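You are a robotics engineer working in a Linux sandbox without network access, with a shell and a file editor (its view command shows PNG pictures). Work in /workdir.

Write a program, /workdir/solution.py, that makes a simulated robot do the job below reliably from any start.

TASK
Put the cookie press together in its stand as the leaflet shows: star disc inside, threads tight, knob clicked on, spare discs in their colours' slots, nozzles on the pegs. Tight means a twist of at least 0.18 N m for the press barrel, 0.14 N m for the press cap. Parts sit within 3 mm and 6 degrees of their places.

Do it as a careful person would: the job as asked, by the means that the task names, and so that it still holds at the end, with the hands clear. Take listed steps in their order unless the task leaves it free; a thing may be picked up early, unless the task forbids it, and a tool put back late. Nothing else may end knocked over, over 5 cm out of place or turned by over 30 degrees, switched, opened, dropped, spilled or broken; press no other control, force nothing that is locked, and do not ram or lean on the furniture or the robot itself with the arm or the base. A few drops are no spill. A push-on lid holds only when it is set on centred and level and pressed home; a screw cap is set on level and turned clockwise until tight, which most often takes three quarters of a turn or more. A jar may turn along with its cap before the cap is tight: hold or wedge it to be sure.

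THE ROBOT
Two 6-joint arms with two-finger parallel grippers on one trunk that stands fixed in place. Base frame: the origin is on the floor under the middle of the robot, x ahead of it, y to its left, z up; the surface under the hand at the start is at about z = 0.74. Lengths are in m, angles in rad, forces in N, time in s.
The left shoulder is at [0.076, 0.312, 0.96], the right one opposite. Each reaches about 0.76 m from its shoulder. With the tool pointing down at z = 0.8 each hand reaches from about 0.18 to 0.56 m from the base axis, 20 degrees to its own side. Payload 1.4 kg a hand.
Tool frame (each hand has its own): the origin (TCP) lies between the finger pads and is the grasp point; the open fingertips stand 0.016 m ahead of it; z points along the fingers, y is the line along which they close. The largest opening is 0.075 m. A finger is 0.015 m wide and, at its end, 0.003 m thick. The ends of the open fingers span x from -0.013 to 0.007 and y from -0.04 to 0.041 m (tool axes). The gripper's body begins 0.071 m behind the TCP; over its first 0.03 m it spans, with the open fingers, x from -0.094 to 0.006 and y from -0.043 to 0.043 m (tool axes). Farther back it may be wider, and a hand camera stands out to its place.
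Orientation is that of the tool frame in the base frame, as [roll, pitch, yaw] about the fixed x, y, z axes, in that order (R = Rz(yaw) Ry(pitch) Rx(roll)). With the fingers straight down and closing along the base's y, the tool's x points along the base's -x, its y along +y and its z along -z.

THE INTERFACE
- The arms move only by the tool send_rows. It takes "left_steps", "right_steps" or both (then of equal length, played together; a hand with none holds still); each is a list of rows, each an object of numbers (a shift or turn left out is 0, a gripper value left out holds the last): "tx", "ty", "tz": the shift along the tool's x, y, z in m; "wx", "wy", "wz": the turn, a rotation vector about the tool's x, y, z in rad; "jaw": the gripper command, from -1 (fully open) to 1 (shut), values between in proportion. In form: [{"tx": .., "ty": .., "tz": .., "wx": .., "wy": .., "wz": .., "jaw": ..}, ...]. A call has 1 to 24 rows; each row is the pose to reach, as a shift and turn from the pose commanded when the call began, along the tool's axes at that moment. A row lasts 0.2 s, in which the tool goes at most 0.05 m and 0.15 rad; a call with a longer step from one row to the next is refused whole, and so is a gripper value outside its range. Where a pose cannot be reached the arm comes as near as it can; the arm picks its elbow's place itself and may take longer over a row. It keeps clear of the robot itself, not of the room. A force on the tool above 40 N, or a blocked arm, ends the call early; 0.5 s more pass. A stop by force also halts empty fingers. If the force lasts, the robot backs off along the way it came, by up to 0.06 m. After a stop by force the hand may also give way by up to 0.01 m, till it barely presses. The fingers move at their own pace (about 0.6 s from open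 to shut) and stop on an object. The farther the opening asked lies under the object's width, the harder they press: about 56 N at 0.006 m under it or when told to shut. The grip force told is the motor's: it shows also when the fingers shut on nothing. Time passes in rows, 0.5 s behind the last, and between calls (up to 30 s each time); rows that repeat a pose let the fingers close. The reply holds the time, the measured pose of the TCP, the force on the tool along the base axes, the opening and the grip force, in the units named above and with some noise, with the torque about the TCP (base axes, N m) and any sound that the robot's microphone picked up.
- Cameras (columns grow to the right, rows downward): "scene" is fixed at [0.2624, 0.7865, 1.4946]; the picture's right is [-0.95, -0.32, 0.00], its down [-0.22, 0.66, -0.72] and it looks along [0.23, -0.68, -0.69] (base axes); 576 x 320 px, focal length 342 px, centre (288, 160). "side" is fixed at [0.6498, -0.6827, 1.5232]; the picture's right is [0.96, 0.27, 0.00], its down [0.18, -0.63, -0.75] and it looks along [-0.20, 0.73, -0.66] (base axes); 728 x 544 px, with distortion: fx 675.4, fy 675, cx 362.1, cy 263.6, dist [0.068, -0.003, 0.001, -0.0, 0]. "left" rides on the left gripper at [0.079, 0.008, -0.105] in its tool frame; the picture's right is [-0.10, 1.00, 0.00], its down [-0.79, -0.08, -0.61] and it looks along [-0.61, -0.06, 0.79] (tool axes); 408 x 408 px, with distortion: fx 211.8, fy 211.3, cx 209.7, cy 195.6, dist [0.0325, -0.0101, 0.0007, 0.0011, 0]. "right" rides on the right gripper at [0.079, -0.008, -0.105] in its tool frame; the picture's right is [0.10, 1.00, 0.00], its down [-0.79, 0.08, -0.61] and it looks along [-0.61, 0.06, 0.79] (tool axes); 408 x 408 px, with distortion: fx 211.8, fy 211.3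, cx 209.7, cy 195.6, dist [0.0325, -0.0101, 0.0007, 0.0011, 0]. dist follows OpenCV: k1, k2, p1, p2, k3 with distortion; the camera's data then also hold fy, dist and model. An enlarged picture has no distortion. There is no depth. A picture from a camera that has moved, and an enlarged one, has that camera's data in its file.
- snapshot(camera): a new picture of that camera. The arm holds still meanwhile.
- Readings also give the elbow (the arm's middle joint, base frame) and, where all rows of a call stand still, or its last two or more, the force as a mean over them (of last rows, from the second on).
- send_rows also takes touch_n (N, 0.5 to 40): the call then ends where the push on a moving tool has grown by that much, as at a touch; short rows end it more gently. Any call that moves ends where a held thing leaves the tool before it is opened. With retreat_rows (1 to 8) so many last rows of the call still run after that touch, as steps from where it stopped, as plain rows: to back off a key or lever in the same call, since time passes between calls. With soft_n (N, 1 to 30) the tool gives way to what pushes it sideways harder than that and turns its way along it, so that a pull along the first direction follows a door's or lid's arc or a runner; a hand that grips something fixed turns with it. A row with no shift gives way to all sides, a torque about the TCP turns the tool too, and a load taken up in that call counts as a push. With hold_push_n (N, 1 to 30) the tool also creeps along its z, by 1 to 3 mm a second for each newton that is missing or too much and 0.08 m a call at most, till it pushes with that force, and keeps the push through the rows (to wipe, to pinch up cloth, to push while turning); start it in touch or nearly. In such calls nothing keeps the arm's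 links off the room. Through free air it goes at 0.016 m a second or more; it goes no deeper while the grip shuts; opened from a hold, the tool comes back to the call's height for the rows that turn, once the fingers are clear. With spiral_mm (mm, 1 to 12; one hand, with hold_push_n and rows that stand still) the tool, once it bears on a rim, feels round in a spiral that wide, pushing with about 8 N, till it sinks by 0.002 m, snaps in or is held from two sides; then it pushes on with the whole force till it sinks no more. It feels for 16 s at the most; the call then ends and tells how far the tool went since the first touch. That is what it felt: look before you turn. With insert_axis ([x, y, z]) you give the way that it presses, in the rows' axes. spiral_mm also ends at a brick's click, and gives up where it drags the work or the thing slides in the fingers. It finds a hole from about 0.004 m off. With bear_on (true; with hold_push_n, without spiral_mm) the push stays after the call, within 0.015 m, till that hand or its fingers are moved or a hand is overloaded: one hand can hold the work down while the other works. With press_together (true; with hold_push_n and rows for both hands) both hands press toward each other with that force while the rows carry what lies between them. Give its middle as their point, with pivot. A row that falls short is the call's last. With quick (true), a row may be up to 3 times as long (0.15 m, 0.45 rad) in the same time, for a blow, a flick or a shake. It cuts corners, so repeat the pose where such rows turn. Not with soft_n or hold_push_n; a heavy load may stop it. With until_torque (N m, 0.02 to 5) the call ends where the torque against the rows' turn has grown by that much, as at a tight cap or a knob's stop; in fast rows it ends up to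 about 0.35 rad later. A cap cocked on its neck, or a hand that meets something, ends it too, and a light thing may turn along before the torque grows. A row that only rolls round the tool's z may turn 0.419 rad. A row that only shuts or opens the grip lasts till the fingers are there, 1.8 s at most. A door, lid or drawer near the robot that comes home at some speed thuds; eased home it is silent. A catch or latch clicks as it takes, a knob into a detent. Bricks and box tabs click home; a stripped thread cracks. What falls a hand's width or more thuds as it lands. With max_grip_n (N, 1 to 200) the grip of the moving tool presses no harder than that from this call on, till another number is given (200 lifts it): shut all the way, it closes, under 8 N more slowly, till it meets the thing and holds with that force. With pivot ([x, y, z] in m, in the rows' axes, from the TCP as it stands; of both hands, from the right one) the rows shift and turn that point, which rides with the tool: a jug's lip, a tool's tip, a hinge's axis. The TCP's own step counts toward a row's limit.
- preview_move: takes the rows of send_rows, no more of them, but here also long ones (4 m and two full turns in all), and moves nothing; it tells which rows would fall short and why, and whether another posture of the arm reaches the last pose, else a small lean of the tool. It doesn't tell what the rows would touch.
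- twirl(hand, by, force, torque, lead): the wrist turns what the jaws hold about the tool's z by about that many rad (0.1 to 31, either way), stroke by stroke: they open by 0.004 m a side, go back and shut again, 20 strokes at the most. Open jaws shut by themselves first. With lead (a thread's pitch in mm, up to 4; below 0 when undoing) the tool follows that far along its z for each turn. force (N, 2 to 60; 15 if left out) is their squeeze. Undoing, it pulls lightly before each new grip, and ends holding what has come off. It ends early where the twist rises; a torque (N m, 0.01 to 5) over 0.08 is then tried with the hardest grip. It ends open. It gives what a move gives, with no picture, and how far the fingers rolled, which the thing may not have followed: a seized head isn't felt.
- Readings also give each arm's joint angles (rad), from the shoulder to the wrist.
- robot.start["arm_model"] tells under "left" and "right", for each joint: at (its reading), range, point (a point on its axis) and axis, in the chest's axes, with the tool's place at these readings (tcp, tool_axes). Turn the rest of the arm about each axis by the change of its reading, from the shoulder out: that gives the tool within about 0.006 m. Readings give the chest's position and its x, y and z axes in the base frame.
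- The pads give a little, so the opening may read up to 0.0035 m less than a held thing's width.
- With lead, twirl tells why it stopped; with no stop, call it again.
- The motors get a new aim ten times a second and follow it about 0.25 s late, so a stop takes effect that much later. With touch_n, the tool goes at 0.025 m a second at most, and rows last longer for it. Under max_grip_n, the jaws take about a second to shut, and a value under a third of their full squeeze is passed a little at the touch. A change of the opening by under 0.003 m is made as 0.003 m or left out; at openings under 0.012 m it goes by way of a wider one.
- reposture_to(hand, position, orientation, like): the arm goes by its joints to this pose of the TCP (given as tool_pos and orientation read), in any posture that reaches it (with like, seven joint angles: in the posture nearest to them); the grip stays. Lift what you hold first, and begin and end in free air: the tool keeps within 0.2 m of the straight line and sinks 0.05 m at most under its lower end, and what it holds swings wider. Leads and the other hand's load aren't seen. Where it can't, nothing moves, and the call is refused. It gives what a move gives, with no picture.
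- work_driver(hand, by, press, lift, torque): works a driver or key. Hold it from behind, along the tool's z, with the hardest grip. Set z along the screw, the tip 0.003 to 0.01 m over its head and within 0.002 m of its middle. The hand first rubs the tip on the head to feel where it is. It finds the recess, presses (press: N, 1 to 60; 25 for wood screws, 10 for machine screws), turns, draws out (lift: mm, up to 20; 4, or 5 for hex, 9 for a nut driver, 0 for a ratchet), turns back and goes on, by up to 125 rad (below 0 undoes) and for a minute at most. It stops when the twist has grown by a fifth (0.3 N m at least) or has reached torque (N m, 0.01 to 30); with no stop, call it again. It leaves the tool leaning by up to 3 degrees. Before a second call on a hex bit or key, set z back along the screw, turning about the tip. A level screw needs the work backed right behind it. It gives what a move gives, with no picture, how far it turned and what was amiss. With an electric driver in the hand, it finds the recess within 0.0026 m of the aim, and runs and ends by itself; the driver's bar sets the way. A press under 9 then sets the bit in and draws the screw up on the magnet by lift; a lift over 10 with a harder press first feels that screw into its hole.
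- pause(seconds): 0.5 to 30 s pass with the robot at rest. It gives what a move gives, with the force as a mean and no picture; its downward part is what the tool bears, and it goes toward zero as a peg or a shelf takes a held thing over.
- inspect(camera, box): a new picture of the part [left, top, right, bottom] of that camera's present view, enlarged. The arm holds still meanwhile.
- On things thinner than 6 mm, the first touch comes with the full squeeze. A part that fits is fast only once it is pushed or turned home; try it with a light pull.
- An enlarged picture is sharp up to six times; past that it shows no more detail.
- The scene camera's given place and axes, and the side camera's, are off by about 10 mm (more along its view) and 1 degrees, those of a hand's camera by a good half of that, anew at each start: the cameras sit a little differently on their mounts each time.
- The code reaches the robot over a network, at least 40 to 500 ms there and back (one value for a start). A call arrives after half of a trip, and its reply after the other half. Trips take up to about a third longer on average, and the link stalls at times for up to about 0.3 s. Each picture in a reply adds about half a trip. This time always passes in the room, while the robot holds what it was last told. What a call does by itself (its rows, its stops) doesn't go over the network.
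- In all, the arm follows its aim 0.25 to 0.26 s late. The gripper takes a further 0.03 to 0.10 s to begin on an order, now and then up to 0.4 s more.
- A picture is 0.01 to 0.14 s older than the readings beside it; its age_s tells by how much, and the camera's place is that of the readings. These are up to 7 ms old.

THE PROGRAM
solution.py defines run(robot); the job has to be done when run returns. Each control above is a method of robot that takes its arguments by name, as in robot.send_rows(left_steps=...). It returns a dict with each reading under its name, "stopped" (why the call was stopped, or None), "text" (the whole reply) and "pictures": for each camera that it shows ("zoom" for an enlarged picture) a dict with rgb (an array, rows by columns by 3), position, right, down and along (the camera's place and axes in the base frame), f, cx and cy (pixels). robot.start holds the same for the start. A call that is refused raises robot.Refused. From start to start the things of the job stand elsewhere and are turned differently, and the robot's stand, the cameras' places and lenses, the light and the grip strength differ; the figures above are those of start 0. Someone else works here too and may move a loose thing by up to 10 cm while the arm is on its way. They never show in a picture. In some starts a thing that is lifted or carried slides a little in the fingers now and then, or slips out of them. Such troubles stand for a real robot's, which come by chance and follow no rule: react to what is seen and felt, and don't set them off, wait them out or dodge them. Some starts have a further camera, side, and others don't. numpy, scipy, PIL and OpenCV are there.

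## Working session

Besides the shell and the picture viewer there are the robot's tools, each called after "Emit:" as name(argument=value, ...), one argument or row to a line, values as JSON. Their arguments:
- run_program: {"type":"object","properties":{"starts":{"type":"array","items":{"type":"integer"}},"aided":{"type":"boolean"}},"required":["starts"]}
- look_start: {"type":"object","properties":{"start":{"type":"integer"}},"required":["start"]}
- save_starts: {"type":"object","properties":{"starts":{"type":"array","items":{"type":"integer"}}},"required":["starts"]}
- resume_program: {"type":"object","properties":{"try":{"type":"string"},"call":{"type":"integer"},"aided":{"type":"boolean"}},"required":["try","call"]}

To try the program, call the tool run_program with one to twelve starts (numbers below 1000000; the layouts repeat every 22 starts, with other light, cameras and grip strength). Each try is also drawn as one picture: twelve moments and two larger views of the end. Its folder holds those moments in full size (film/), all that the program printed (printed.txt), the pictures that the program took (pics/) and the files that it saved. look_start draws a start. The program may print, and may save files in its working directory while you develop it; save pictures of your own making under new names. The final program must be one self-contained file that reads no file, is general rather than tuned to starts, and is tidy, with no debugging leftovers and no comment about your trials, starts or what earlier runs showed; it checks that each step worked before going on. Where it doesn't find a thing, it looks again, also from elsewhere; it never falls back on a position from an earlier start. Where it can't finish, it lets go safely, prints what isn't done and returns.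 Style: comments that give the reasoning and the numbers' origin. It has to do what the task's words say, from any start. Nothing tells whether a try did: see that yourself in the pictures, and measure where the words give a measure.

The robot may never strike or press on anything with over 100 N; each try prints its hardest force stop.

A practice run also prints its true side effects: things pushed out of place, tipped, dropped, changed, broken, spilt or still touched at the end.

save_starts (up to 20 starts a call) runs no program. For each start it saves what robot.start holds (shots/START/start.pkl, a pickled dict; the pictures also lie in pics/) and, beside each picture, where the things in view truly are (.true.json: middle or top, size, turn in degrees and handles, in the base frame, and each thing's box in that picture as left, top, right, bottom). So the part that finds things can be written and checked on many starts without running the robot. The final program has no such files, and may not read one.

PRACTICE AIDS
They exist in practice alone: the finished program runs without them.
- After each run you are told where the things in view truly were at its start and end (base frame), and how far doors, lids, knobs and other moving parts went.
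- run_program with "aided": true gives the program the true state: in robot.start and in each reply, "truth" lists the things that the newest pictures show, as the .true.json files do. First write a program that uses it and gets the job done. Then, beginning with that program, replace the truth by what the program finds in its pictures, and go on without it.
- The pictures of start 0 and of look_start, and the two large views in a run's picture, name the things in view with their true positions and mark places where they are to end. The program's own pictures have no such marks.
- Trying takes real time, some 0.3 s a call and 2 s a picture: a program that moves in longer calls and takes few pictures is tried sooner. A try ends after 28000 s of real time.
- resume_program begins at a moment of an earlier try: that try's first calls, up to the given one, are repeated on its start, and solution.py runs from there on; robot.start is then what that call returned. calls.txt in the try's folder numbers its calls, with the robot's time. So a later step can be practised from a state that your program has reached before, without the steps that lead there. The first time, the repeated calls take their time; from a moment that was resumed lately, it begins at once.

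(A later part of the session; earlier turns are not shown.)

```bash
cd /workdir && python3 dev/lg.py 48 152 0 140 | cut -c1-170 | grep -v "sight \|stops so far: [0-9]*$\|arrow" | head -32; grep -a " plan \|SETBACK\|found .* nozzle" runs/048_start152/log.txt | cut -c1-110 | head -70; cat src/50_survey.py
```

```text
[1 0s] mount left 0.477 [ 7.5 -1.7 0.1 0. -0.1 0. ]
[4 3s] mount right 0.814 [ 6.1 1.1 3.1 0. 0. -0.1]
[37 59s] misfits [11.7 3.4 17.4 2.9 15.1 4.1 23.6 12.5 11.9 13.9 15.4] [ 0. -0. -1.1 0.8 0.1 0. -0. 1.5 -1.6 -1.2 -0.6 0.7 -0.3 -0.7 -0.8 -0.5 -2.1 0.6 0.1 0.2 -1.5 -0.7]
[72 124s] misfits [1.4 1.1 2.2 1.7 3.3 2.4 1.6 0.9 0.9 1.2 1.4] [ 2.4 0.8 1.9 -0.3 -0.8 -0. -0.1 0.2 0.6 1.1 0.3 1.6 0.4 0.4 0.6 0.5 0.4 0.1 -0.1 -0. -0.7 -0.1]
[109 141s] found stand 0.730 [492.5 56.1 756.3] [-0. -0. 10.]
[109 141s] found leaflet 0.933 [806.5 131.2 872.3] [-0. 0. 10.]
[109 141s] found first board 0.723 [ 562.3 -153.2 745. ] [ 0. 0. 10.]
[109 141s] found second board 0.510 [531.3 392.9 745. ] [ 0. -0. 10.]
[109 141s] found barrel 0.609 [628.3 479.4 787.3] [-7.4 -6.7 -0.5]
[109 141s] found plunger 0.753 [587.5 -93.5 807.1] [-0.1 0. 10. ]
[109 141s] found ring 0.817 [480.5 296.3 762.3] [ 0.1 -0.2 10. ]
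[109 141s] found cap 0.674 [588. 395.6 772. ] [ 0.2 -0.3 10. ]
[109 141s] found red disc 0.669 [ 544.4 -209. 774.1] [-10. -0.7 -0. ]
[109 141s] found green disc 0.724 [ 584.6 -207.5 774.2] [-10. -0.6 0. ]
[109 141s] found blue disc 0.682 [ 624.3 -205.5 773.6] [-10. -0.6 0.1]
[109 141s] found star disc 0.761 [ 494.5 -214.3 762.2] [ 0.1 0.1 10. ]
[109 141s] found knob 0.863 [466.9 -93. 763. ] [ 0.4 -0.3 10. ]
[109 141s] found first nozzle 0.521 [439. 371.1 771.3] [ 0.4 -0.2 10. ]
[119 181s] found first nozzle 0.614 [441.3 375.4 772. ] [ 0.4 -0.1 10. ]
[119 181s] found second nozzle 0.490 [471.2 420.3 771.4] [ 0.1 0.4 10. ]
[129 219s] found second nozzle 0.468 [471. 420.9 770.2] [ 0.4 0.2 10. ]
[139 242s] found second nozzle 0.472 [464.9 416.4 767.9] [-0.2 0.1 10. ]
[109 141s] found first nozzle 0.5215 [439. 371.1 771.3] [ 0.4 -0.2 10. ]
[119 181s] found first nozzle 0.6144 [441.3 375.4 772. ] [ 0.4 -0.1 10. ]
[119 181s] found second nozzle 0.4909 [471.2 420.3 771.4] [ 0.1 0.4 10. ]
[129 219s] found second nozzle 0.4685 [471. 420.9 770.2] [ 0.4 0.2 10. ]
[139 242s] found second nozzle 0.4723 [464.9 416.4 767.9] [-0.2 0.1 10. ]
[149 272s] found second nozzle 0.4215 [631.5 501.1 748.1] [-7.5 -6.1 -2.5]
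[149 272s] found third nozzle 0.4215 [631.5 501.1 748.1] [-7.5 -6.1 -2.5]
[159 309s] found third nozzle 0.4326 [533.8 434.1 769.7] [-0.7 0.7 10. ]
[169 340s] found third nozzle 0.4426 [536.5 435.1 768. ] [-0.4 -0. 10. ]
[179 370s] found third nozzle 0.6547 [653. 500.8 754. ] [ 6.5 7.6 -0.3]
[180 397s] plan red disc 3 R2/180 L2/180 (0.58,0.07,t90)
[199 415s] plan red disc 2 L2/180 (0.58,0.07,t90)
[227 458s] plan red disc 1 (0.58,0.07,t90)
[340 541s] SETBACK red disc the red disc does not sit right [<FrameSummary file solution.py, line 2487 in run>
[379 564s] found first nozzle 0.5578 [437.7 371. 771.4] [ 0.4 -0.2 10. ]
[389 606s] found first nozzle 0.4141 [437.4 371. 771.9] [ 0.4 -0.2 10. ]
[399 631s] found first nozzle 0.3909 [464.8 417.2 766.7] [ 0.1 0.4 10. ]
[409 662s] found first nozzle 0.4292 [436.7 373.5 768.2] [-0.1 -0.4 10. ]
[409 662s] found second nozzle 0.4292 [436.7 373.5 768.2] [-0.1 -0.4 10. ]
[419 700s] found second nozzle 0.3938 [546.8 425.8 769.2] [ 0.3 -0.4 10. ]
[429 734s] found second nozzle 0.4108 [542.8 421.7 771.4] [ 0.5 -0.2 10. ]
[439 768s] found second nozzle 0.4083 [ 443.4 -409.6 753.7] [3.6 9.2 1.4]
[439 768s] found third nozzle 0.4083 [ 443.4 -409.6 753.7] [3.6 9.2 1.4]
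[449 806s] found third nozzle 0.4122 [616.6 458.7 760.9] [ 4.8 -8. -3.6]
[459 841s] found third nozzle 0.3776 [ 500.4 -463.7 752.3] [ 9.4 2.6 -2.2]
[469 880s] found third nozzle 0.4661 [635.9 506.2 747.3] [ 6. 7.4 -3. ]
[476 919s] plan red disc 2 L2/180 (0.58,0.07,t90)
[496 939s] plan red disc 1 (0.58,0.07,t90)
[539 968s] plan blue disc 3 R47/-60 L2/180 (0.58,0.04,t90)
[568 997s] plan blue disc 2 L2/180 (0.58,0.04,t90)
[593 1029s] plan blue disc 1 (0.58,0.04,t90)
[637 1066s] plan green disc 2 R47/-45 (0.57,0.01,t90)
[656 1087s] plan green disc 1 (0.57,0.01,t90)
[711 1129s] SETBACK first nozzle the first nozzle is not to be seen [<FrameSummary file solution.py, line 2487
[750 1152s] found first nozzle 0.5797 [438.5 371. 771.2] [ 0.3 -0.2 10. ]
[760 1193s] found first nozzle 0.4488 [464.7 413.7 771.1] [ 0.8 -0.3 10. ]
[770 1218s] found first nozzle 0.4006 [464.8 413.7 771. ] [ 0.8 -0.4 10. ]
[780 1244s] found first nozzle 0.4432 [464.5 416.2 767.8] [-0.1 0.1 10. ]
[780 1244s] found second nozzle 0.4432 [464.5 416.2 767.8] [-0.1 0.1 10. ]
[790 1284s] found second nozzle 0.4008 [464.4 416.2 767.3] [-0.2 0. 10. ]
[800 1319s] found second nozzle 0.4939 [439.9 377.9 772.1] [-0. 0. 10.]
[800 1319s] found third nozzle 0.4336 [467.2 420.8 772.5] [ 0.2 0. 10. ]
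[810 1356s] found third nozzle 0.4487 [622.8 462.4 762.1] [ 6.4 -7. -3.2]
[820 1394s] found third nozzle 0.4488 [621.4 461.7 760.7] [ 6.6 -7.3 -1.7]
[830 1430s] found third nozzle 0.4435 [622.2 462.4 759.9] [ 6.8 -7.2 -1.6]
[831 1461s] SETBACK first nozzle the first nozzle is not to be seen [<FrameSummary file solution.py, line 2487
[867 1475s] found first nozzle 0.4992 [532.7 429.8 773.6] [-1.2 0.1 9.9]
[877 1516s] found first nozzle 0.4178 [ 469.2 -476.2 749. ] [-9.3 -2.7 -2.6]
[888 1545s] found first nozzle 0.3808 [537.2 429.4 768.4] [-0.6 0. 10. ]
[898 1570s] found first nozzle 0.4891 [541.6 429.1 764.5] [-0.9 0.1 10. ]
[898 1570s] found second nozzle 0.4775 [436.2 371.5 774.4] [ 0.4 -0.1 10. ]
[908 1607s] found second nozzle 0.4422 [465.2 414.6 773.3] [-0. 0.1 10. ]
[918 1638s] found second nozzle 0.4068 [434.8 372.1 775.1] [-0.1 0.2 10. ]
[928 1675s] found second nozzle 0.3664 [434.3 372.1 775.1] [-0.3 0.1 10. ]
[928 1675s] found third nozzle 0.3662 [ 546. -320.5 762.6] [ 0.6 0.2 10. ]
[940 1721s] found third nozzle 0.3816 [440.1 370.3 765.9] [-0.1 0.2 10. ]
[950 1762s] found third nozzle 0.3937 [440.4 370.3 765.7] [-0.3 0.3 10. ]
[960 1803s] found third nozzle 0.4068 [440.1 370.4 764.8] [ 0. 0.3 10. ]
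[961 1834s] plan first nozzle 2 L25/8 (0.43,0.04,t0)
[982 1852s] plan first nozzle 1 (0.43,0.04,t0)
[1020 1885s] SETBACK second nozzle the second nozzle is not to be seen [<FrameSummary file solution.py, line 2
[1059 1907s] found first nozzle 0.7262 [427.8 42.7 779.4] [-0.1 -0.2 10. ]
[1059 1907s] found second nozzle 0.5577 [438.5 371.2 771.7] [ 0.5 -0.2 10. ]
[1069 1948s] found second nozzle 0.4346 [ 536.4 -465.8 752.9] [-7.6 -6.1 -2.4]
[1079 1970s] found second nozzle 0.4187 [438.3 371.3 772.1] [ 0.5 -0.2 10. ]
[1089 1992s] found second nozzle 0.4004 [ 534.6 -464.9 754.8] [-7.6 -5.9 -2.6]
[1089 1992s] found third nozzle 0.3962 [440.7 375.7 772.7] [ 0.6 0.7 10. ]
[1099 2032s] found third nozzle 0.3962 [440.7 375.7 772.7] [ 0.6 0.7 10. ]
[1111 2075s] found third nozzle 0.3962 [440.7 375.7 772.7] [ 0.6 0.7 10. ]
[1121 2112s] found third nozzle 0.3962 [440.7 375.7 772.7] [ 0.6 0.7 10. ]
# --------------------------------------------------------------------------
# Finding things: shapes are slid over the table in panoramas from both hands.
# --------------------------------------------------------------------------

REACH = ((0.18, 0.78), (-0.68, 0.68))  # the part of the table that is searched
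# Where the lookouts see little: at the robot's foot, behind the tall things and at the sides.
NOOKS = [(0.24, 0), (0.6, 0.25), (0.6, -0.25), (0.28, 0.45), (0.28, -0.45)]
COARSE, FINE = 9 * MM, 4 * MM  # pitch of the search for the furniture and for the parts
# Log of red over green, of blue over green, and of the brightness over the table's.
HUES = {"red": (0.9, -0.29, -1.3), "green": (-0.45, -0.75, -0.7), "blue": (-0.26, 0.14, -0.8),
        "yellow": (0.18, -0.9, 0.1), "wood": (0.17, -0.33, -0.2), "grey": (0.01, -0.1, 0), "black": (0, -0.06, -0.9)}
SURE, LIKELY = 0.66, 0.48  # credit of a find; a shape on the wrong thing gets about 0.3


def grid(xs, ys):
    return np.array([(x, y, 0.0) for x in xs for y in ys])


def hues_at(view, points):
    red, green, blue = view.sample(view.project(points)[None])[0].T
    offsets = np.c_[red - green, blue - green, green - np.median(view.tones[::9, ::9, 1])][:, None] - [*HUES.values()]
    return np.array([*HUES])[np.linalg.norm(offsets * (1, 1, 0.35), axis=2).argmin(1)]  # shade counts little


def scan(views, name, shape, tilts, sides, others=()):
    """The likeliest places of a shape, the best first. Parts may also lie on the boards and the stand."""
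    kind = KINDS.get(name)
    pitch = FINE if kind else COARSE
    # From one heading to the next, the shape's ends move by about two pitches.
    rests = [rz(turn - np.pi / sides) @ (resting(shape, tilt) if kind else np.eye(4)) for tilt in tilts
             for turn in np.arange(0, 2 * np.pi / (1 if tilt % 180 else sides), 2.4 * pitch / shape.radius)]
    slides = grid(*[pitch * np.arange(-7, 8)] * 2)
    slabs = [Thing(o.name, Shape(o.shape.solids[:1]), o.pose) for o in others if kind and o.name in ("stand", *BOARDS)]
    found = []
    for cell in grid(*(np.arange(low + 7 * pitch, high + 7 * pitch, 15 * pitch) for low, high in REACH)):
        places = cell + slides + TABLE * UP
        for slab in slabs:
            places[slab.distance(places + 3 * MM * UP, 0.01) < 0, 2] = slab.top
        free = np.all([other.distance(places + 5 * MM * UP, 0.01) > 0 for other in others], axis=0)
        shown = [free & view.shows(places + 0.015 * UP, others) for view in views]
        if kind and not any(np.isin(hues_at(view, places + 0.015 * UP)[seen], kind.colours).sum() > 3
                            for view, seen in zip(views, shown)):
            continue
        for rest in rests:
            hits, looks = np.zeros(len(places)), 0.5  # a place that one view alone shows counts less
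            for view, seen in zip(views, shown):
                trace = Trace(view, Thing(name, shape, shift(*places[seen].mean(0)) @ rest)) if seen.any() else None
                if trace and trace.count > 10:
                    some = slice(None, None, trace.count // 45 + 1)
                    pixels = view.project(trace.points[some] + (places[seen] - places[seen].mean(0))[:, None])
                    hits[seen] += view.nearness(pixels, trace.sectors[some], 1.2 * pitch * trace.scale).mean(1)
                    looks = looks + seen
            best = np.argmax(hits / looks)
            found.append(((hits / looks)[best], Thing(name, shape, shift(*places[best]) @ rest)))
    return [thing for _, thing in sorted(found, key=lambda entry: -entry[0])]


def distinct(things, count):
    """The first few things that are not just the same guess again."""
    kept = []
    for thing in things:
        if all(np.abs(thing.corners - other.corners).max() > 15 * MM for other in kept):
            kept.append(thing)
        if len(kept) == count:
            break
    return kept


def arrow_sense(view, barrel, others):
    """How much better the barrel's print fits with its arrow along z than against it, -1 to 1."""
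    barrel = match([view], barrel, spread(1.5, 1.5, 1, 1), others).thing
    angle, z = np.meshgrid(np.arange(-120, 121, 2), np.arange(10, 75.1, 0.5))
    normals = rz(angle.ravel() * DEG + np.arctan2(*carry(inverse(barrel.pose), view.eye)[1::-1]))[:, :3, 0]
    points = carry(barrel.pose, (24 * normals + z.reshape(-1, 1) * UP) * MM)
    shown = (dot(rotate(barrel.pose, normals), unit(view.eye - points)) > 0.25) & view.shows(points, others)
    unrolled = view.sample(view.project(points).reshape(*z.shape, 2))[..., 1]
    ink = cv2.morphologyEx(unrolled, cv2.MORPH_BLACKHAT, np.ones((25, 1))).clip(0, 0.4) * shown.reshape(z.shape)
    # The print: nine lines of a scale, long and short in turn, under a triangle.
    line = (z - 22.7) / 4.2
    scale = (np.abs(line - line.round().clip(0, 8)) < 0.13) & (np.abs(angle) < 29 - 14 * (line.round() % 2))
    triangle = (z > 61) & (np.abs(angle) < 1.8 * (70.5 - z))
    stamp = cv2.GaussianBlur(np.float32(0.7 * scale + triangle), (0, 0), 1)[4:-4, 44:-44]
    along, against = (cv2.matchTemplate(ink, way, cv2.TM_CCOEFF_NORMED).max() for way in (stamp, stamp[::-1].copy()))
    note("arrow", along, against)
    return along - against if max(along, against) > 0.55 else 0.0


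class Survey:
    LEVEL = spread(7, 0.3, 0.1, 3)  # freedom of a thing that can only slide on the table

    def __init__(self, bench):
        self.bench, self.views, self.nooks = bench, [], itertools.cycle(NOOKS)

    def credit(self, thing, others):
        """How well the panoramas bear a thing out; each may be off by a millimetre."""
        if any(other.shape is thing.shape and np.linalg.norm(other.middle - thing.middle) < 0.012 for other in others):
            return 0.0
        matches = [match([view], thing, spread(1, 1, 1, 1), others) for view in self.views]
        credit = sum(found.score * found.count for found in matches) / (sum(found.count for found in matches) + 5)
        credit *= min(sum(Trace(view, thing, others).share for view in self.views) / 1.1, 1)  # a glimpse proves little
        if thing.name not in KINDS:
            return credit
        colours, skin = KINDS[thing.name].colours, carry(thing.pose, thing.shape.skin)
        hues = np.concatenate([hues_at(view, 0.85 * skin + 0.15 * thing.middle)[view.shows(skin, [thing, *others])]
                               for view in self.views])
        # A wrong colour rules a part out, and a colour that no other part has speaks for it.
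        return min(2 * np.isin(hues, colours).sum() / (len(hues) + 1), 1) * (credit + 0.15 * (len(colours) == 1))

    def best_of(self, guesses, freedom, best=(0.0, None), lead=0.0):
        """The credit of the guess that fits best and that guess fitted, if it leads the best so far."""
        for guess in guesses:
            others = self.bench.around(guess.name)
            thing = match(self.views, guess, freedom, others).thing
            sunk = guess.bottom - thing.bottom  # into what it should lie on
            credit = self.credit(thing, others) - 0.03 * max(sunk / MM - 4, 0)
            if credit > best[0] + lead:
                best, lead = (credit, thing), 0.0
        return best

    def find(self, name, shape, hints, rests, sides, freedom):
        """Try where a thing was or should be, then search for it. Returns the best guess and its credit."""
        last = [self.bench.things.pop(name).pose] if name in self.bench.things else []
        best = expected = self.best_of([Thing(name, shape, pose) for pose in (*last, *hints)], freedom)
        for tilts in rests:
            if best[0] < SURE:
                guesses = distinct(scan(self.views, name, shape, tilts, sides, self.bench.around()), 8)
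                best = self.best_of(guesses, freedom, best)
        if name in KINDS and best[1]:
            # Some parts look much alike either way up.
            ways = [best[1], upended(best[1])][:1 + (name in ("ring", "cap", "knob"))]
            best = self.best_of(ways[1:], freedom, best)
            if expected[0] < SURE:
                best = self.best_of([guess for way in ways for guess in tipped(way)], freedom, best, 0.02)
        if best[0] > LIKELY:
            self.bench.things[name] = best[1]
        note("found", name, best[0], best[1] and (best[1].middle * 1000), best[1] and best[1].axis * 10)
        return best

    def register(self, view):
        """Mend a panorama's pose by the stand, if that shows in it."""
        stand = self.bench.things["stand"]
        freedom = about(view.eye - stand.middle) * spread(0.7, 0.7, 0.2, 0.2)
        found = match([view], stand, freedom, self.bench.around("stand"))
        if found.score > LIKELY:
            view.pose = stand.pose @ inverse(found.thing.pose) @ view.pose
        return view

    def look_round(self):
        """Take new panoramas, and find in them what the hands have to keep clear of."""
        bench, self.views = self.bench, []
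        bench.park_both()
        bench.explored = False
        self.views = [bench.panorama(arm, q) for arm in bench.arms for q in (INNER_LOOKOUT, OUTER_LOOKOUT)]
        if self.find("stand", STAND, [], [(0,)], 1, self.LEVEL)[0] < LIKELY:
            raise Setback("the stand is not to be seen")
        self.views = [self.register(view) for view in self.views]
        self.find("leaflet", LEAFLET, [], [(0,)], 4, self.LEVEL)  # it faces the robot, to be read
        for name in BOARDS:
            self.find(name, PLAIN_BOARD, [], [(0,)], 4, self.LEVEL)
        # The slotted board is the one, and lies the way, in which its holders show.
        holders = [Thing(name, HOLDERS, bench.things[name].pose @ rz(turn * DEG))
                   for name in BOARDS if name in bench.things for turn in (0, 90, 180, 270)]
        for thing in sorted(holders, key=lambda thing: self.credit(thing, []))[-1:]:
            bench.things[thing.name] = Thing(thing.name, SLOTTED_BOARD, thing.pose)

    def look_closer(self, thing):
        """Add a panorama of a thing, from near by and from a new side."""
        earlier = unit(np.array([view.eye for view in self.views]) - thing.middle)
        arm = self.bench.face(thing, lambda sights: -2 * (sights @ earlier.T).max(1))
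        self.views.append(self.register(self.bench.panorama(arm)))
        self.bench.park(arm)

    def find_part(self, name, seat):
        kind = KINDS[name]
        hints = [seat, *(board.pose @ rack for board in self.bench.around() for rack in RACKS
                         if board.shape is SLOTTED_BOARD and kind.shape is DISC)]
        for enough in (0.58, 0.52, LIKELY, 0):
            credit, guess = self.find(name, kind.shape, hints, kind.rests, kind.sides, spread(3, 2, 5, 6))
            if credit >= enough:
                break
            self.look_closer(guess if credit > 0.4 else Thing(name, kind.shape, shift(*next(self.nooks), TABLE + 0.02)))
            hints += [guess.pose] if guess else []

    def find_towel(self):
        """The towel has no fixed shape; it is what lies between the blue stripes."""
        self.bench.things.pop("towel", None)
        points = grid(*(np.arange(low - 0.05, high + 0.05, 6 * MM) for low, high in REACH)) + (TABLE + 0.02) * UP
        stripes = []
        for view in self.views:
            blue = points[view.frames(points) & (hues_at(view, points) == "blue")]
            stripes.append(blue[view.shows(view.drop(view.project(blue), TABLE + 1 * MM), self.bench.around())])
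        stripes = np.vstack(stripes)[:, :2]
        apart = np.linalg.norm(stripes[:, None] - stripes, axis=2)
        stripes = stripes[((apart < 0.012).sum(1) > 5) & ((apart < 0.15).sum(1) > len(stripes) / 4)]  # no strays
        if len(stripes) > 50:
            self.bench.things["towel"] = Thing("towel", Shape([prism(stripes / MM, 0, 50)]), shift(z=TABLE))
```

```bash
cd /workdir; wc -l src/*.py; cat src/45_calibration.py
```

```text
   127 src/00_head.py
   220 src/10_shapes.py
    87 src/15_parts.py
   224 src/20_vision.py
   398 src/30_arm.py
   111 src/35_kinds.py
   170 src/40_bench.py
   103 src/45_calibration.py
   198 src/50_survey.py
   204 src/60_planner.py
   109 src/65_eyes.py
   255 src/70_hands.py
   301 src/80_job.py
  2507 total
# --------------------------------------------------------------------------
# Calibration. The readings are off by degrees and the fits are good to half
# a millimetre, so each arm is measured against the stand before it works.
# --------------------------------------------------------------------------

class Calibration:
    def __init__(self, bench):
        self.bench = bench
        self.sightings = {arm: [] for arm in bench.arms}

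    def find_mount(self, arm):
        """Place the camera by the look of its own fingers."""
        fingers = Thing("fingers", finger_outline(arm.width), arm.tool)
        view = arm.look(carry(arm.tool, fingers.shape.edges[:, :3]), 8 * MM)
        view.blockers = []
        found = match([view], fingers, spread(5, 5, 0.5, 0.5))
        note("mount", arm.side, found.score, step_between(np.eye(4), inverse(arm.tool) @ found.thing.pose) / spread(1, 1, 1, 1))
        if found.score > 0.55:
            arm.model.mount = inverse(arm.model.skew) @ inverse(found.thing.pose) @ view.pose

    def add(self, arm, view, found):
        """Keep the stand's pose as the camera saw it, and how sure that is."""
        seen = inverse(view.pose) @ found.thing.pose @ shift(*STAND.middle)
        axes = np.kron(np.eye(2), view.pose[:3, :3])
        doubt = np.linalg.inv(axes.T @ found.information @ axes + np.diag(spread(20, 20, 5, 5) ** -2))
        # The model leaves about 0.4 mm and 0.1 degrees at the camera unexplained.
        lever = about(-seen[:3, 3])
        doubt += lever * spread(0.4, 0.4, 0.1, 0.1) ** 2 @ lever.T
        self.sightings[arm].append((arm.q, seen, np.linalg.inv(np.linalg.cholesky(doubt))))

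    def misfits(self, arm):
        if not self.sightings[arm]:
            return np.zeros((0, 6))
        q, seen, weight = map(np.array, zip(*self.sightings[arm]))
        expected = inverse(arm.model.camera(q)) @ self.bench.things["stand"].pose @ shift(*STAND.middle)
        return np.einsum("nij,nj->ni", weight, step_between(seen, expected))

    def fit(self):
        """Both arms' errors and the stand's place on the table, from all sightings."""
        arms, stand = self.bench.arms, self.bench.things["stand"]

        def residuals(guess):
            stand.pose = shift(*guess[:2] * 0.01, TABLE) @ rz(guess[2] * DEG)
            for arm, errors in zip(arms, guess[3:].reshape(2, -1)):
                arm.model.set_errors(errors * Kinematics.DOUBT)
            misfits = np.vstack([self.misfits(arm) for arm in arms])
            # A sighting that is far off was a false match, and counts less.
            return np.r_[guess[3:], (misfits / (1 + dot(misfits, misfits)[:, None] / 25) ** 0.35).ravel()]

        guess = np.r_[stand.pose[:2, 3] / 0.01, heading(stand.pose) / DEG,
                      np.ravel([arm.model.errors / Kinematics.DOUBT for arm in arms])]
        residuals(least_squares(residuals, guess, method="lm", xtol=1e-4, ftol=1e-4).x)

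    def sight(self, arm):
        """Look at the stand from where the arm is."""
        stand = self.bench.things["stand"]
        doubt = max(1.0, 5 * 0.6 ** len(self.sightings[arm]))
        view = arm.look(stand.corners, 12 * MM * doubt, others=self.bench.other(arm).body())
        found = match([view], stand, about(view.eye - stand.middle) * spread(3, 3, 0.9, 0.9) * doubt)
        found = match([view], found.thing, spread(3, 3, 2, 1))
        note("sight", arm.side, found.score, found.count, step_between(stand.pose, found.thing.pose) / spread(1, 1, 1, 1))
        if found.score > 0.45 and found.count > 150:
            self.add(arm, view, found)
            self.fit()

    def measure(self, arm):
        """Sight the stand from postures that differ as much as possible."""
        choice = self.bench.viewpoints(arm, self.bench.things["stand"].middle, 0.24, 0.45)
        tour = [arm.q]
        for _ in range(9):
            tour.append(choice[np.linalg.norm(choice[:, None] - tour, axis=2).min(1).argmax()])
        tour[0] = OUTER_LOOKOUT
        while tour:
            self.bench.go(arm, tour.pop(joint_distance(np.array(tour), arm.q).argmin()))
            self.sight(arm)
        note("misfits", np.linalg.norm(self.misfits(arm), axis=1), arm.model.errors / np.r_[spread(1, 1, 1, 1), np.full(10, DEG), spread(1, 1, 1, 1)])

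    def first_sight(self, arm):
        """Search a panorama for the stand, whose tilt and distance may seem well off."""
        for posture in (INNER_LOOKOUT, INNER_LOOKOUT + 25 * DEG * np.eye(6)[0], OUTER_LOOKOUT):
            view = self.bench.panorama(arm, posture)
            for guess in scan([view], "stand", STAND, (0,), 1)[:30]:
                freedom = np.c_[np.diag(spread(6, 6, 3, 4)), np.r_[0.05 * (view.eye - guess.middle), 0, 0, 0]]
                found = match([view], match([view], guess, freedom).thing, spread(3, 3, 2, 1))
                if found.score > SURE and found.count > 200:
                    note("first sight", found.score, found.count, found.thing.middle * 1000, heading(found.thing.pose) / DEG)
                    self.bench.things.setdefault("stand", found.thing)
                    self.add(arm, view, found)
                    return self.fit()
        raise Setback("the stand is not to be seen")

    def run(self):
        """Measure each arm that has not yet had sightings enough."""
        arms = [arm for arm in self.bench.arms if len(self.sightings[arm]) < 8]
        for arm in arms:
            if not self.sightings[arm] and arm.width > OPEN / 2:
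                self.find_mount(arm)
            self.bench.park(arm)
        for arm in arms:
            self.first_sight(arm)
            self.measure(arm)
```

```bash
cd /workdir; cat src/60_planner.py
```

```text
# --------------------------------------------------------------------------
# Planning. Most places can be reached only with a leaning hand, and a part
# may lie the wrong way round. So the way of a part is searched for among all
# its grips, with stops on the table and passes from hand to hand.
# Costs are in units of one such change of grip.
# --------------------------------------------------------------------------

LIFT = 30 * MM  # a part is lifted so far straight up, at least, before it is carried off
NOTCH = 8 * DEG  # a thread is turned in such steps, so that its stop is felt in time


def stances(arm, tools, opening, obstacles, rise=LIFT):
    """Postures for some tool poses, and their costs for want of reach and room."""
    there, before, above = (arm.model.solve(poses) for poses in (tools, tools @ STANDOFF, shift(z=rise) @ tools))
    slack = np.min([arm.model.slack(q) for q in (there, before, above)], axis=0)
    room, fit = np.ones(len(tools)), slack > 0.03
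    for q in (there, before):
        if fit.any():
            room[fit] = np.minimum(room[fit], arm.clearance(q[fit], opening, obstacles))
            fit &= room > -2 * MM
    costs = ((0.25 - slack) / 0.2).clip(0) ** 2 + ((4 * MM - room) / (3.5 * MM)).clip(0) ** 2
    # Among equals, take the one with the most to spare. An upright hand sees and presses best.
    costs += 0.1 * (1 - slack.clip(0, 1)) + 0.1 * np.abs(tools[:, 2, 1]) + 0.4 * (1 + tools[:, 2, 2])
    return there, np.where(fit, costs, np.inf)


@dataclass(eq=False)
class Hold:
    arm: Arm
    grip: Grip


class Planner:
    def __init__(self, bench):
        self.bench = bench
        self.failures = Counter()

    def fee(self, hold):
        """What a hold costs wherever it is. After two failures, even a change of grip is cheaper."""
        return hold.grip.cost + self.failures[hold.arm, hold.grip]

    def stance(self, hold, thing, rise=LIFT):
        """The best posture in which to hold a thing where it is, and its cost."""
        tools = thing.pose @ KINDS[thing.name].turns @ hold.grip.tool
        obstacles, opening = [*self.bench.around(thing.name), thing, SURROUNDINGS], hold.grip.opening
        if hold.grip.bears:  # a finger that comes down on anything else misses the part
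            tools, opening = shift(z=HOVER) @ tools, opening + 6 * MM
        postures, costs = stances(hold.arm, tools, opening, obstacles, rise)
        return postures[costs.argmin()], costs.min()

    def holds(self, name):
        return [Hold(arm, grip) for arm in self.bench.arms for grip in KINDS[name].grips]

    def best_hold(self, thing, stops):
        """A hold to take a part in, if possible one that also suits one of some stops."""
        costs = {hold: self.fee(hold) + self.stance(hold, thing)[1] for hold in self.holds(thing.name)}
        return min((hold for hold in costs if np.isfinite(costs[hold])),
                   key=lambda hold: costs[hold] + min([6, *(self.stance(hold, stop)[1] for stop in stops)]))

    def way_out(self, thing):
        """The straight drag that takes a part nearest to open ground in easy reach, by a map of centimetres."""
        ticks = np.arange(-30, 31)
        ways = 0.01 * grid(ticks, ticks)
        places, lengths = np.r_[thing.middle[:2], thing.bottom + 5 * MM] + ways, np.linalg.norm(ways, axis=1)
        pieces = [Thing(other.name, Shape([solid]), other.pose)
                  for other in (*self.bench.around(thing.name), SURROUNDINGS) for solid in other.shape.solids]
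        room = np.min([piece.distance(places, 0.1) for piece in pieces if piece.top > thing.bottom + 7 * MM], axis=0)
        room -= np.ptp(thing.corners[:, :2], axis=0).mean() / 2
        reach = np.min([np.hypot(*(places - arm.model.foot[:3, 3]).T[:2]) for arm in self.bench.arms], axis=0)
        free = room > np.minimum(room[lengths == 0] + 0.3 * lengths - MM, 3 * MM)
        free &= reach < np.maximum(reach[lengths == 0] + 0.01, 0.7)  # the fingertips get no farther
        reached = (room > 0.035) & (np.abs(reach - 0.38) < 0.1) & (lengths > 0.035)
        costs = -50 * room.clip(None, 0.05)
        for _ in range(80):  # count the steps from there, round what is in between
            costs += ~reached
            reached = free & (cv2.dilate(np.uint8(reached).reshape(len(ticks), -1), None).ravel() > 0)
        lines = (np.array([polygon(length, 24) for length in range(1, 11)]).round() + 30).astype(int) @ (len(ticks), 1)
        ends = lines[free[lines].cumprod(0) > 0]
        if not len(ends):
            raise Setback(f"the {thing.name} is hemmed in")
        return ways[ends[(costs + 5 * lengths)[ends].argmin()]]

    def touch(self, thing, way):
        """An arm and its tool's pose to drag a part with shut fingertips, and as much of the way as it can go."""
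        tips = [(*thing.middle[:2], thing.top + HOVER)]
        if thing.shape not in (DISC, RING, CAP):  # the others would roll from under the tips, and are hooked
            tips = np.r_[thing.middle[:2], thing.bottom + HOVER] - np.outer(np.arange(0.015, 0.08, 0.01), unit(way))
        turns, leans = rz(np.arange(0, 360, 15) * DEG), ry(np.pi - np.arange(0, 70, 7.5) * DEG)
        tools = (turns[:, None, None] @ leans[:, None] @ turns[::2] @ shift(*-TIPS)).reshape(-1, 4, 4)
        tools = np.vstack([shift(*tip) @ tools for tip in tips])
        obstacles, arms = [*self.bench.around(thing.name), SURROUNDINGS], self.bench.arms
        for part in (way, way / 2, way / 4):
            costs = np.array([sum(stances(arm, shift(*part * k) @ tools, 0, obstacles + [thing] * (k == 0))[1]
                                  for k in (0, 0.5, 1)) for arm in arms])
            costs += 30 * np.linalg.norm(carry(tools, TIPS) - thing.middle, axis=1)
            side, best = np.unravel_index(costs.argmin(), costs.shape)
            note("touch", side, part / MM, costs.min(), angle_between(tools[best, :3, 2], -UP) / DEG, (carry(tools[best], TIPS) - thing.middle) / MM)
            if np.isfinite(costs.min()):
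                return arms[side], tools[best], part
        raise Setback(f"no hand can get at the {thing.name}")

    def sweep(self, thing, grips):
        """An arm and its tool's poses, half a notch apart, for a long and easy clockwise stroke."""
        count, options = round(2 * np.pi / NOTCH), []
        for arm, grip in itertools.product(self.bench.arms, grips):
            tools = thing.pose @ rz(-np.arange(3 * count) * NOTCH / 2) @ grip.tool
            postures, costs = stances(arm, tools[:2 * count:2], OPEN, [*self.bench.around(), SURROUNDINGS])
            for notches in (6, 10, 14):
                spans = (np.arange(count)[:, None] + np.arange(notches + 1)) % count
                moves = np.nan_to_num(np.abs(np.diff(postures[spans], axis=1)))
                # The less the big joints move, the less their friction jerks the part.
                totals = costs[spans].max(1) + 7 / notches + 2.5 * moves[..., :3].sum(2).mean(1)
                totals += 9 * (moves.max((1, 2)) > 0.5)  # the wrist would flip over on the way
                first = totals.argmin()
                options.append((totals[first], arm, tools[2 * first:2 * (first + notches) + 1]))
        cost, arm, tools = min(options, key=lambda option: option[0])
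        note("sweep", cost, arm.side, len(tools), angle_between(tools[0, :3, 2], -UP) / DEG)
        if np.isinf(cost):
            raise Setback(f"no hand can turn the {thing.name}")
        return arm, tools

    @cached_property
    def offers(self):
        """For each arm, easy postures with the hand in the free air between the arms."""
        random, count = self.bench.random, 30000
        tools = shift(*random.uniform((0.3, -0.15, TABLE + 0.14), (0.5, 0.15, TABLE + 0.3), (count, 3)).T)
        tools[:, :3, :3] = Rotation.random(count, random).as_matrix()
        postures = {arm: arm.model.solve(tools) for arm in self.bench.arms}
        return {arm: q[arm.model.slack(q) > 0.2] for arm, q in postures.items()}

    def meeting(self, name, giver, taker):
        """Postures of both arms for passing a part, or None."""
        part = Thing(name, KINDS[name].shape, shift(z=2))
        hand = [part, *(link for width in (giver.grip.width, giver.grip.opening)
                        for link in hand_at(part.pose @ giver.grip.tool, width))]
        grips = KINDS[name].turns @ taker.grip.tool
        room, apart = (np.min([room_about(link.shape, part.pose @ grips @ link.pose, things)
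                               for link in hand_at(np.eye(4), width)], axis=0)
                       for width, things in ((taker.grip.opening, hand), (taker.grip.width, hand[1:])))
        reserve = 1.5 * MM * (giver.grip in KINDS[name].grips)  # for a grip that is yet to be taken
        grips = grips[(room > 1.5 * MM + reserve) & (apart > max(2 * MM + 2 * reserve, apart.max() - 2 * MM))][:6]
        if not len(grips):
            return None
        offers = self.offers[giver.arm]
        tools = giver.arm.model.tool(offers)[:, None] @ inverse(giver.grip.tool) @ grips
        postures = np.stack([taker.arm.model.solve(tools @ back) for back in (np.eye(4), STANDOFF)], axis=2)
        slack = np.minimum(taker.arm.model.slack(postures).min(2), giver.arm.model.slack(offers)[:, None])
        things = [*self.bench.around(name), SURROUNDINGS]
        for i, j in zip(*np.unravel_index(np.argsort(-slack, axis=None)[:12], slack.shape)):
            links = giver.arm.body(offers[i])[3:]
            if (slack[i, j] > 0.15 and giver.arm.clearance(offers[i:i + 1], OPEN, things) > TRANSIT_MARGIN
                    and taker.arm.clearance(postures[i, j], OPEN, things + links).min() > TRANSIT_MARGIN):
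                return offers[i], postures[i, j, 0]
        return None

    def stops(self, name, tilts):
        """The part set down on the barest spots before each arm and between them."""
        kind, stops = KINDS[name], []
        for side in (0.22, 0, -0.22):
            spots = np.array([(x, side + y, TABLE) for x in np.arange(0.27, 0.45, 0.015)
                              for y in np.arange(-0.09, 0.1, 0.015)])
            room = np.min([thing.distance(spots + 5 * MM * UP, 0.1) for thing in self.bench.around(name)], axis=0)
            best = np.argmax(room - 0.2 * np.hypot(spots[:, 0] - 0.4 + 0.05 * (side == 0), spots[:, 1] - side))
            for tilt in tilts if room[best] > kind.shape.radius else ():
                stops += [Thing(name, kind.shape, shift(*spots[best]) @ rz(turn * DEG) @ resting(kind.shape, tilt))
                          for turn in range(0, 360, 45 if tilt % 180 else 360)]
        return stops

    def plan(self, start, seat, rise, whim):
        """The holds and stops that bring a part from a place, or out of a hold, to its seat.

        With some whim the grips cost a random extra, so that a way that failed is not just repeated.
        """
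        kind = KINDS[seat.name]
        nodes = [start, seat, *self.holds(seat.name), *self.stops(seat.name, kind.steady)]
        held = [i for i, node in enumerate(nodes) if isinstance(node, Hold)]
        tools = np.array([kind.turns @ nodes[i].grip.tool for i in held])
        left = np.array([nodes[i].arm is self.bench.arms[0] for i in held])
        rises = [rise if node is seat else LIFT for node in nodes]

        # First guess the costs, without the obstacles. Hands meet best from opposite sides.
        costs = np.full((len(nodes), len(nodes)), np.inf)
        facing = np.einsum("ik,jnk->ijn", tools[:, 0, :3, 2], tools[:, :, :3, 2]).min(2)
        costs[np.ix_(held, held)] = np.where((left[:, None] != left) & (facing < 0.2), 1.7 + 0.4 * facing, np.inf)
        for i in set(range(len(nodes))) - set(held):
            for arm, own in zip(self.bench.arms, (left, ~left)):
                guesses = stances(arm, (nodes[i].pose @ tools[own]).reshape(-1, 4, 4), PLAY, [], rises[i])[1]
                costs[i, np.compress(own, held)] = guesses.reshape(own.sum(), -1).min(1)
        costs = np.minimum(costs, costs.T)
        # A part that is laid on its side may roll, so standing it up is better.
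        fees = np.array([self.fee(node) if isinstance(node, Hold) else 1.4 - 0.4 * node.axis[2] for node in nodes])
        fees[1] = 0
        fees[held] += whim * (1 + np.sin(0.6 * np.array(held) + self.bench.random.uniform(0, 7)))

        def true_cost(i, j):
            if i in held and j in held:
                return fees[j] + costs[i, j] if self.meeting(seat.name, nodes[i], nodes[j]) else np.inf
            hold, place = (i, j) if i in held else (j, i)
            return fees[j] + self.stance(nodes[hold], nodes[place], rises[place])[1]

        path = cheapest_path(costs + fees, true_cost, 500)
        return [nodes[i] for i in path[1:]]
```

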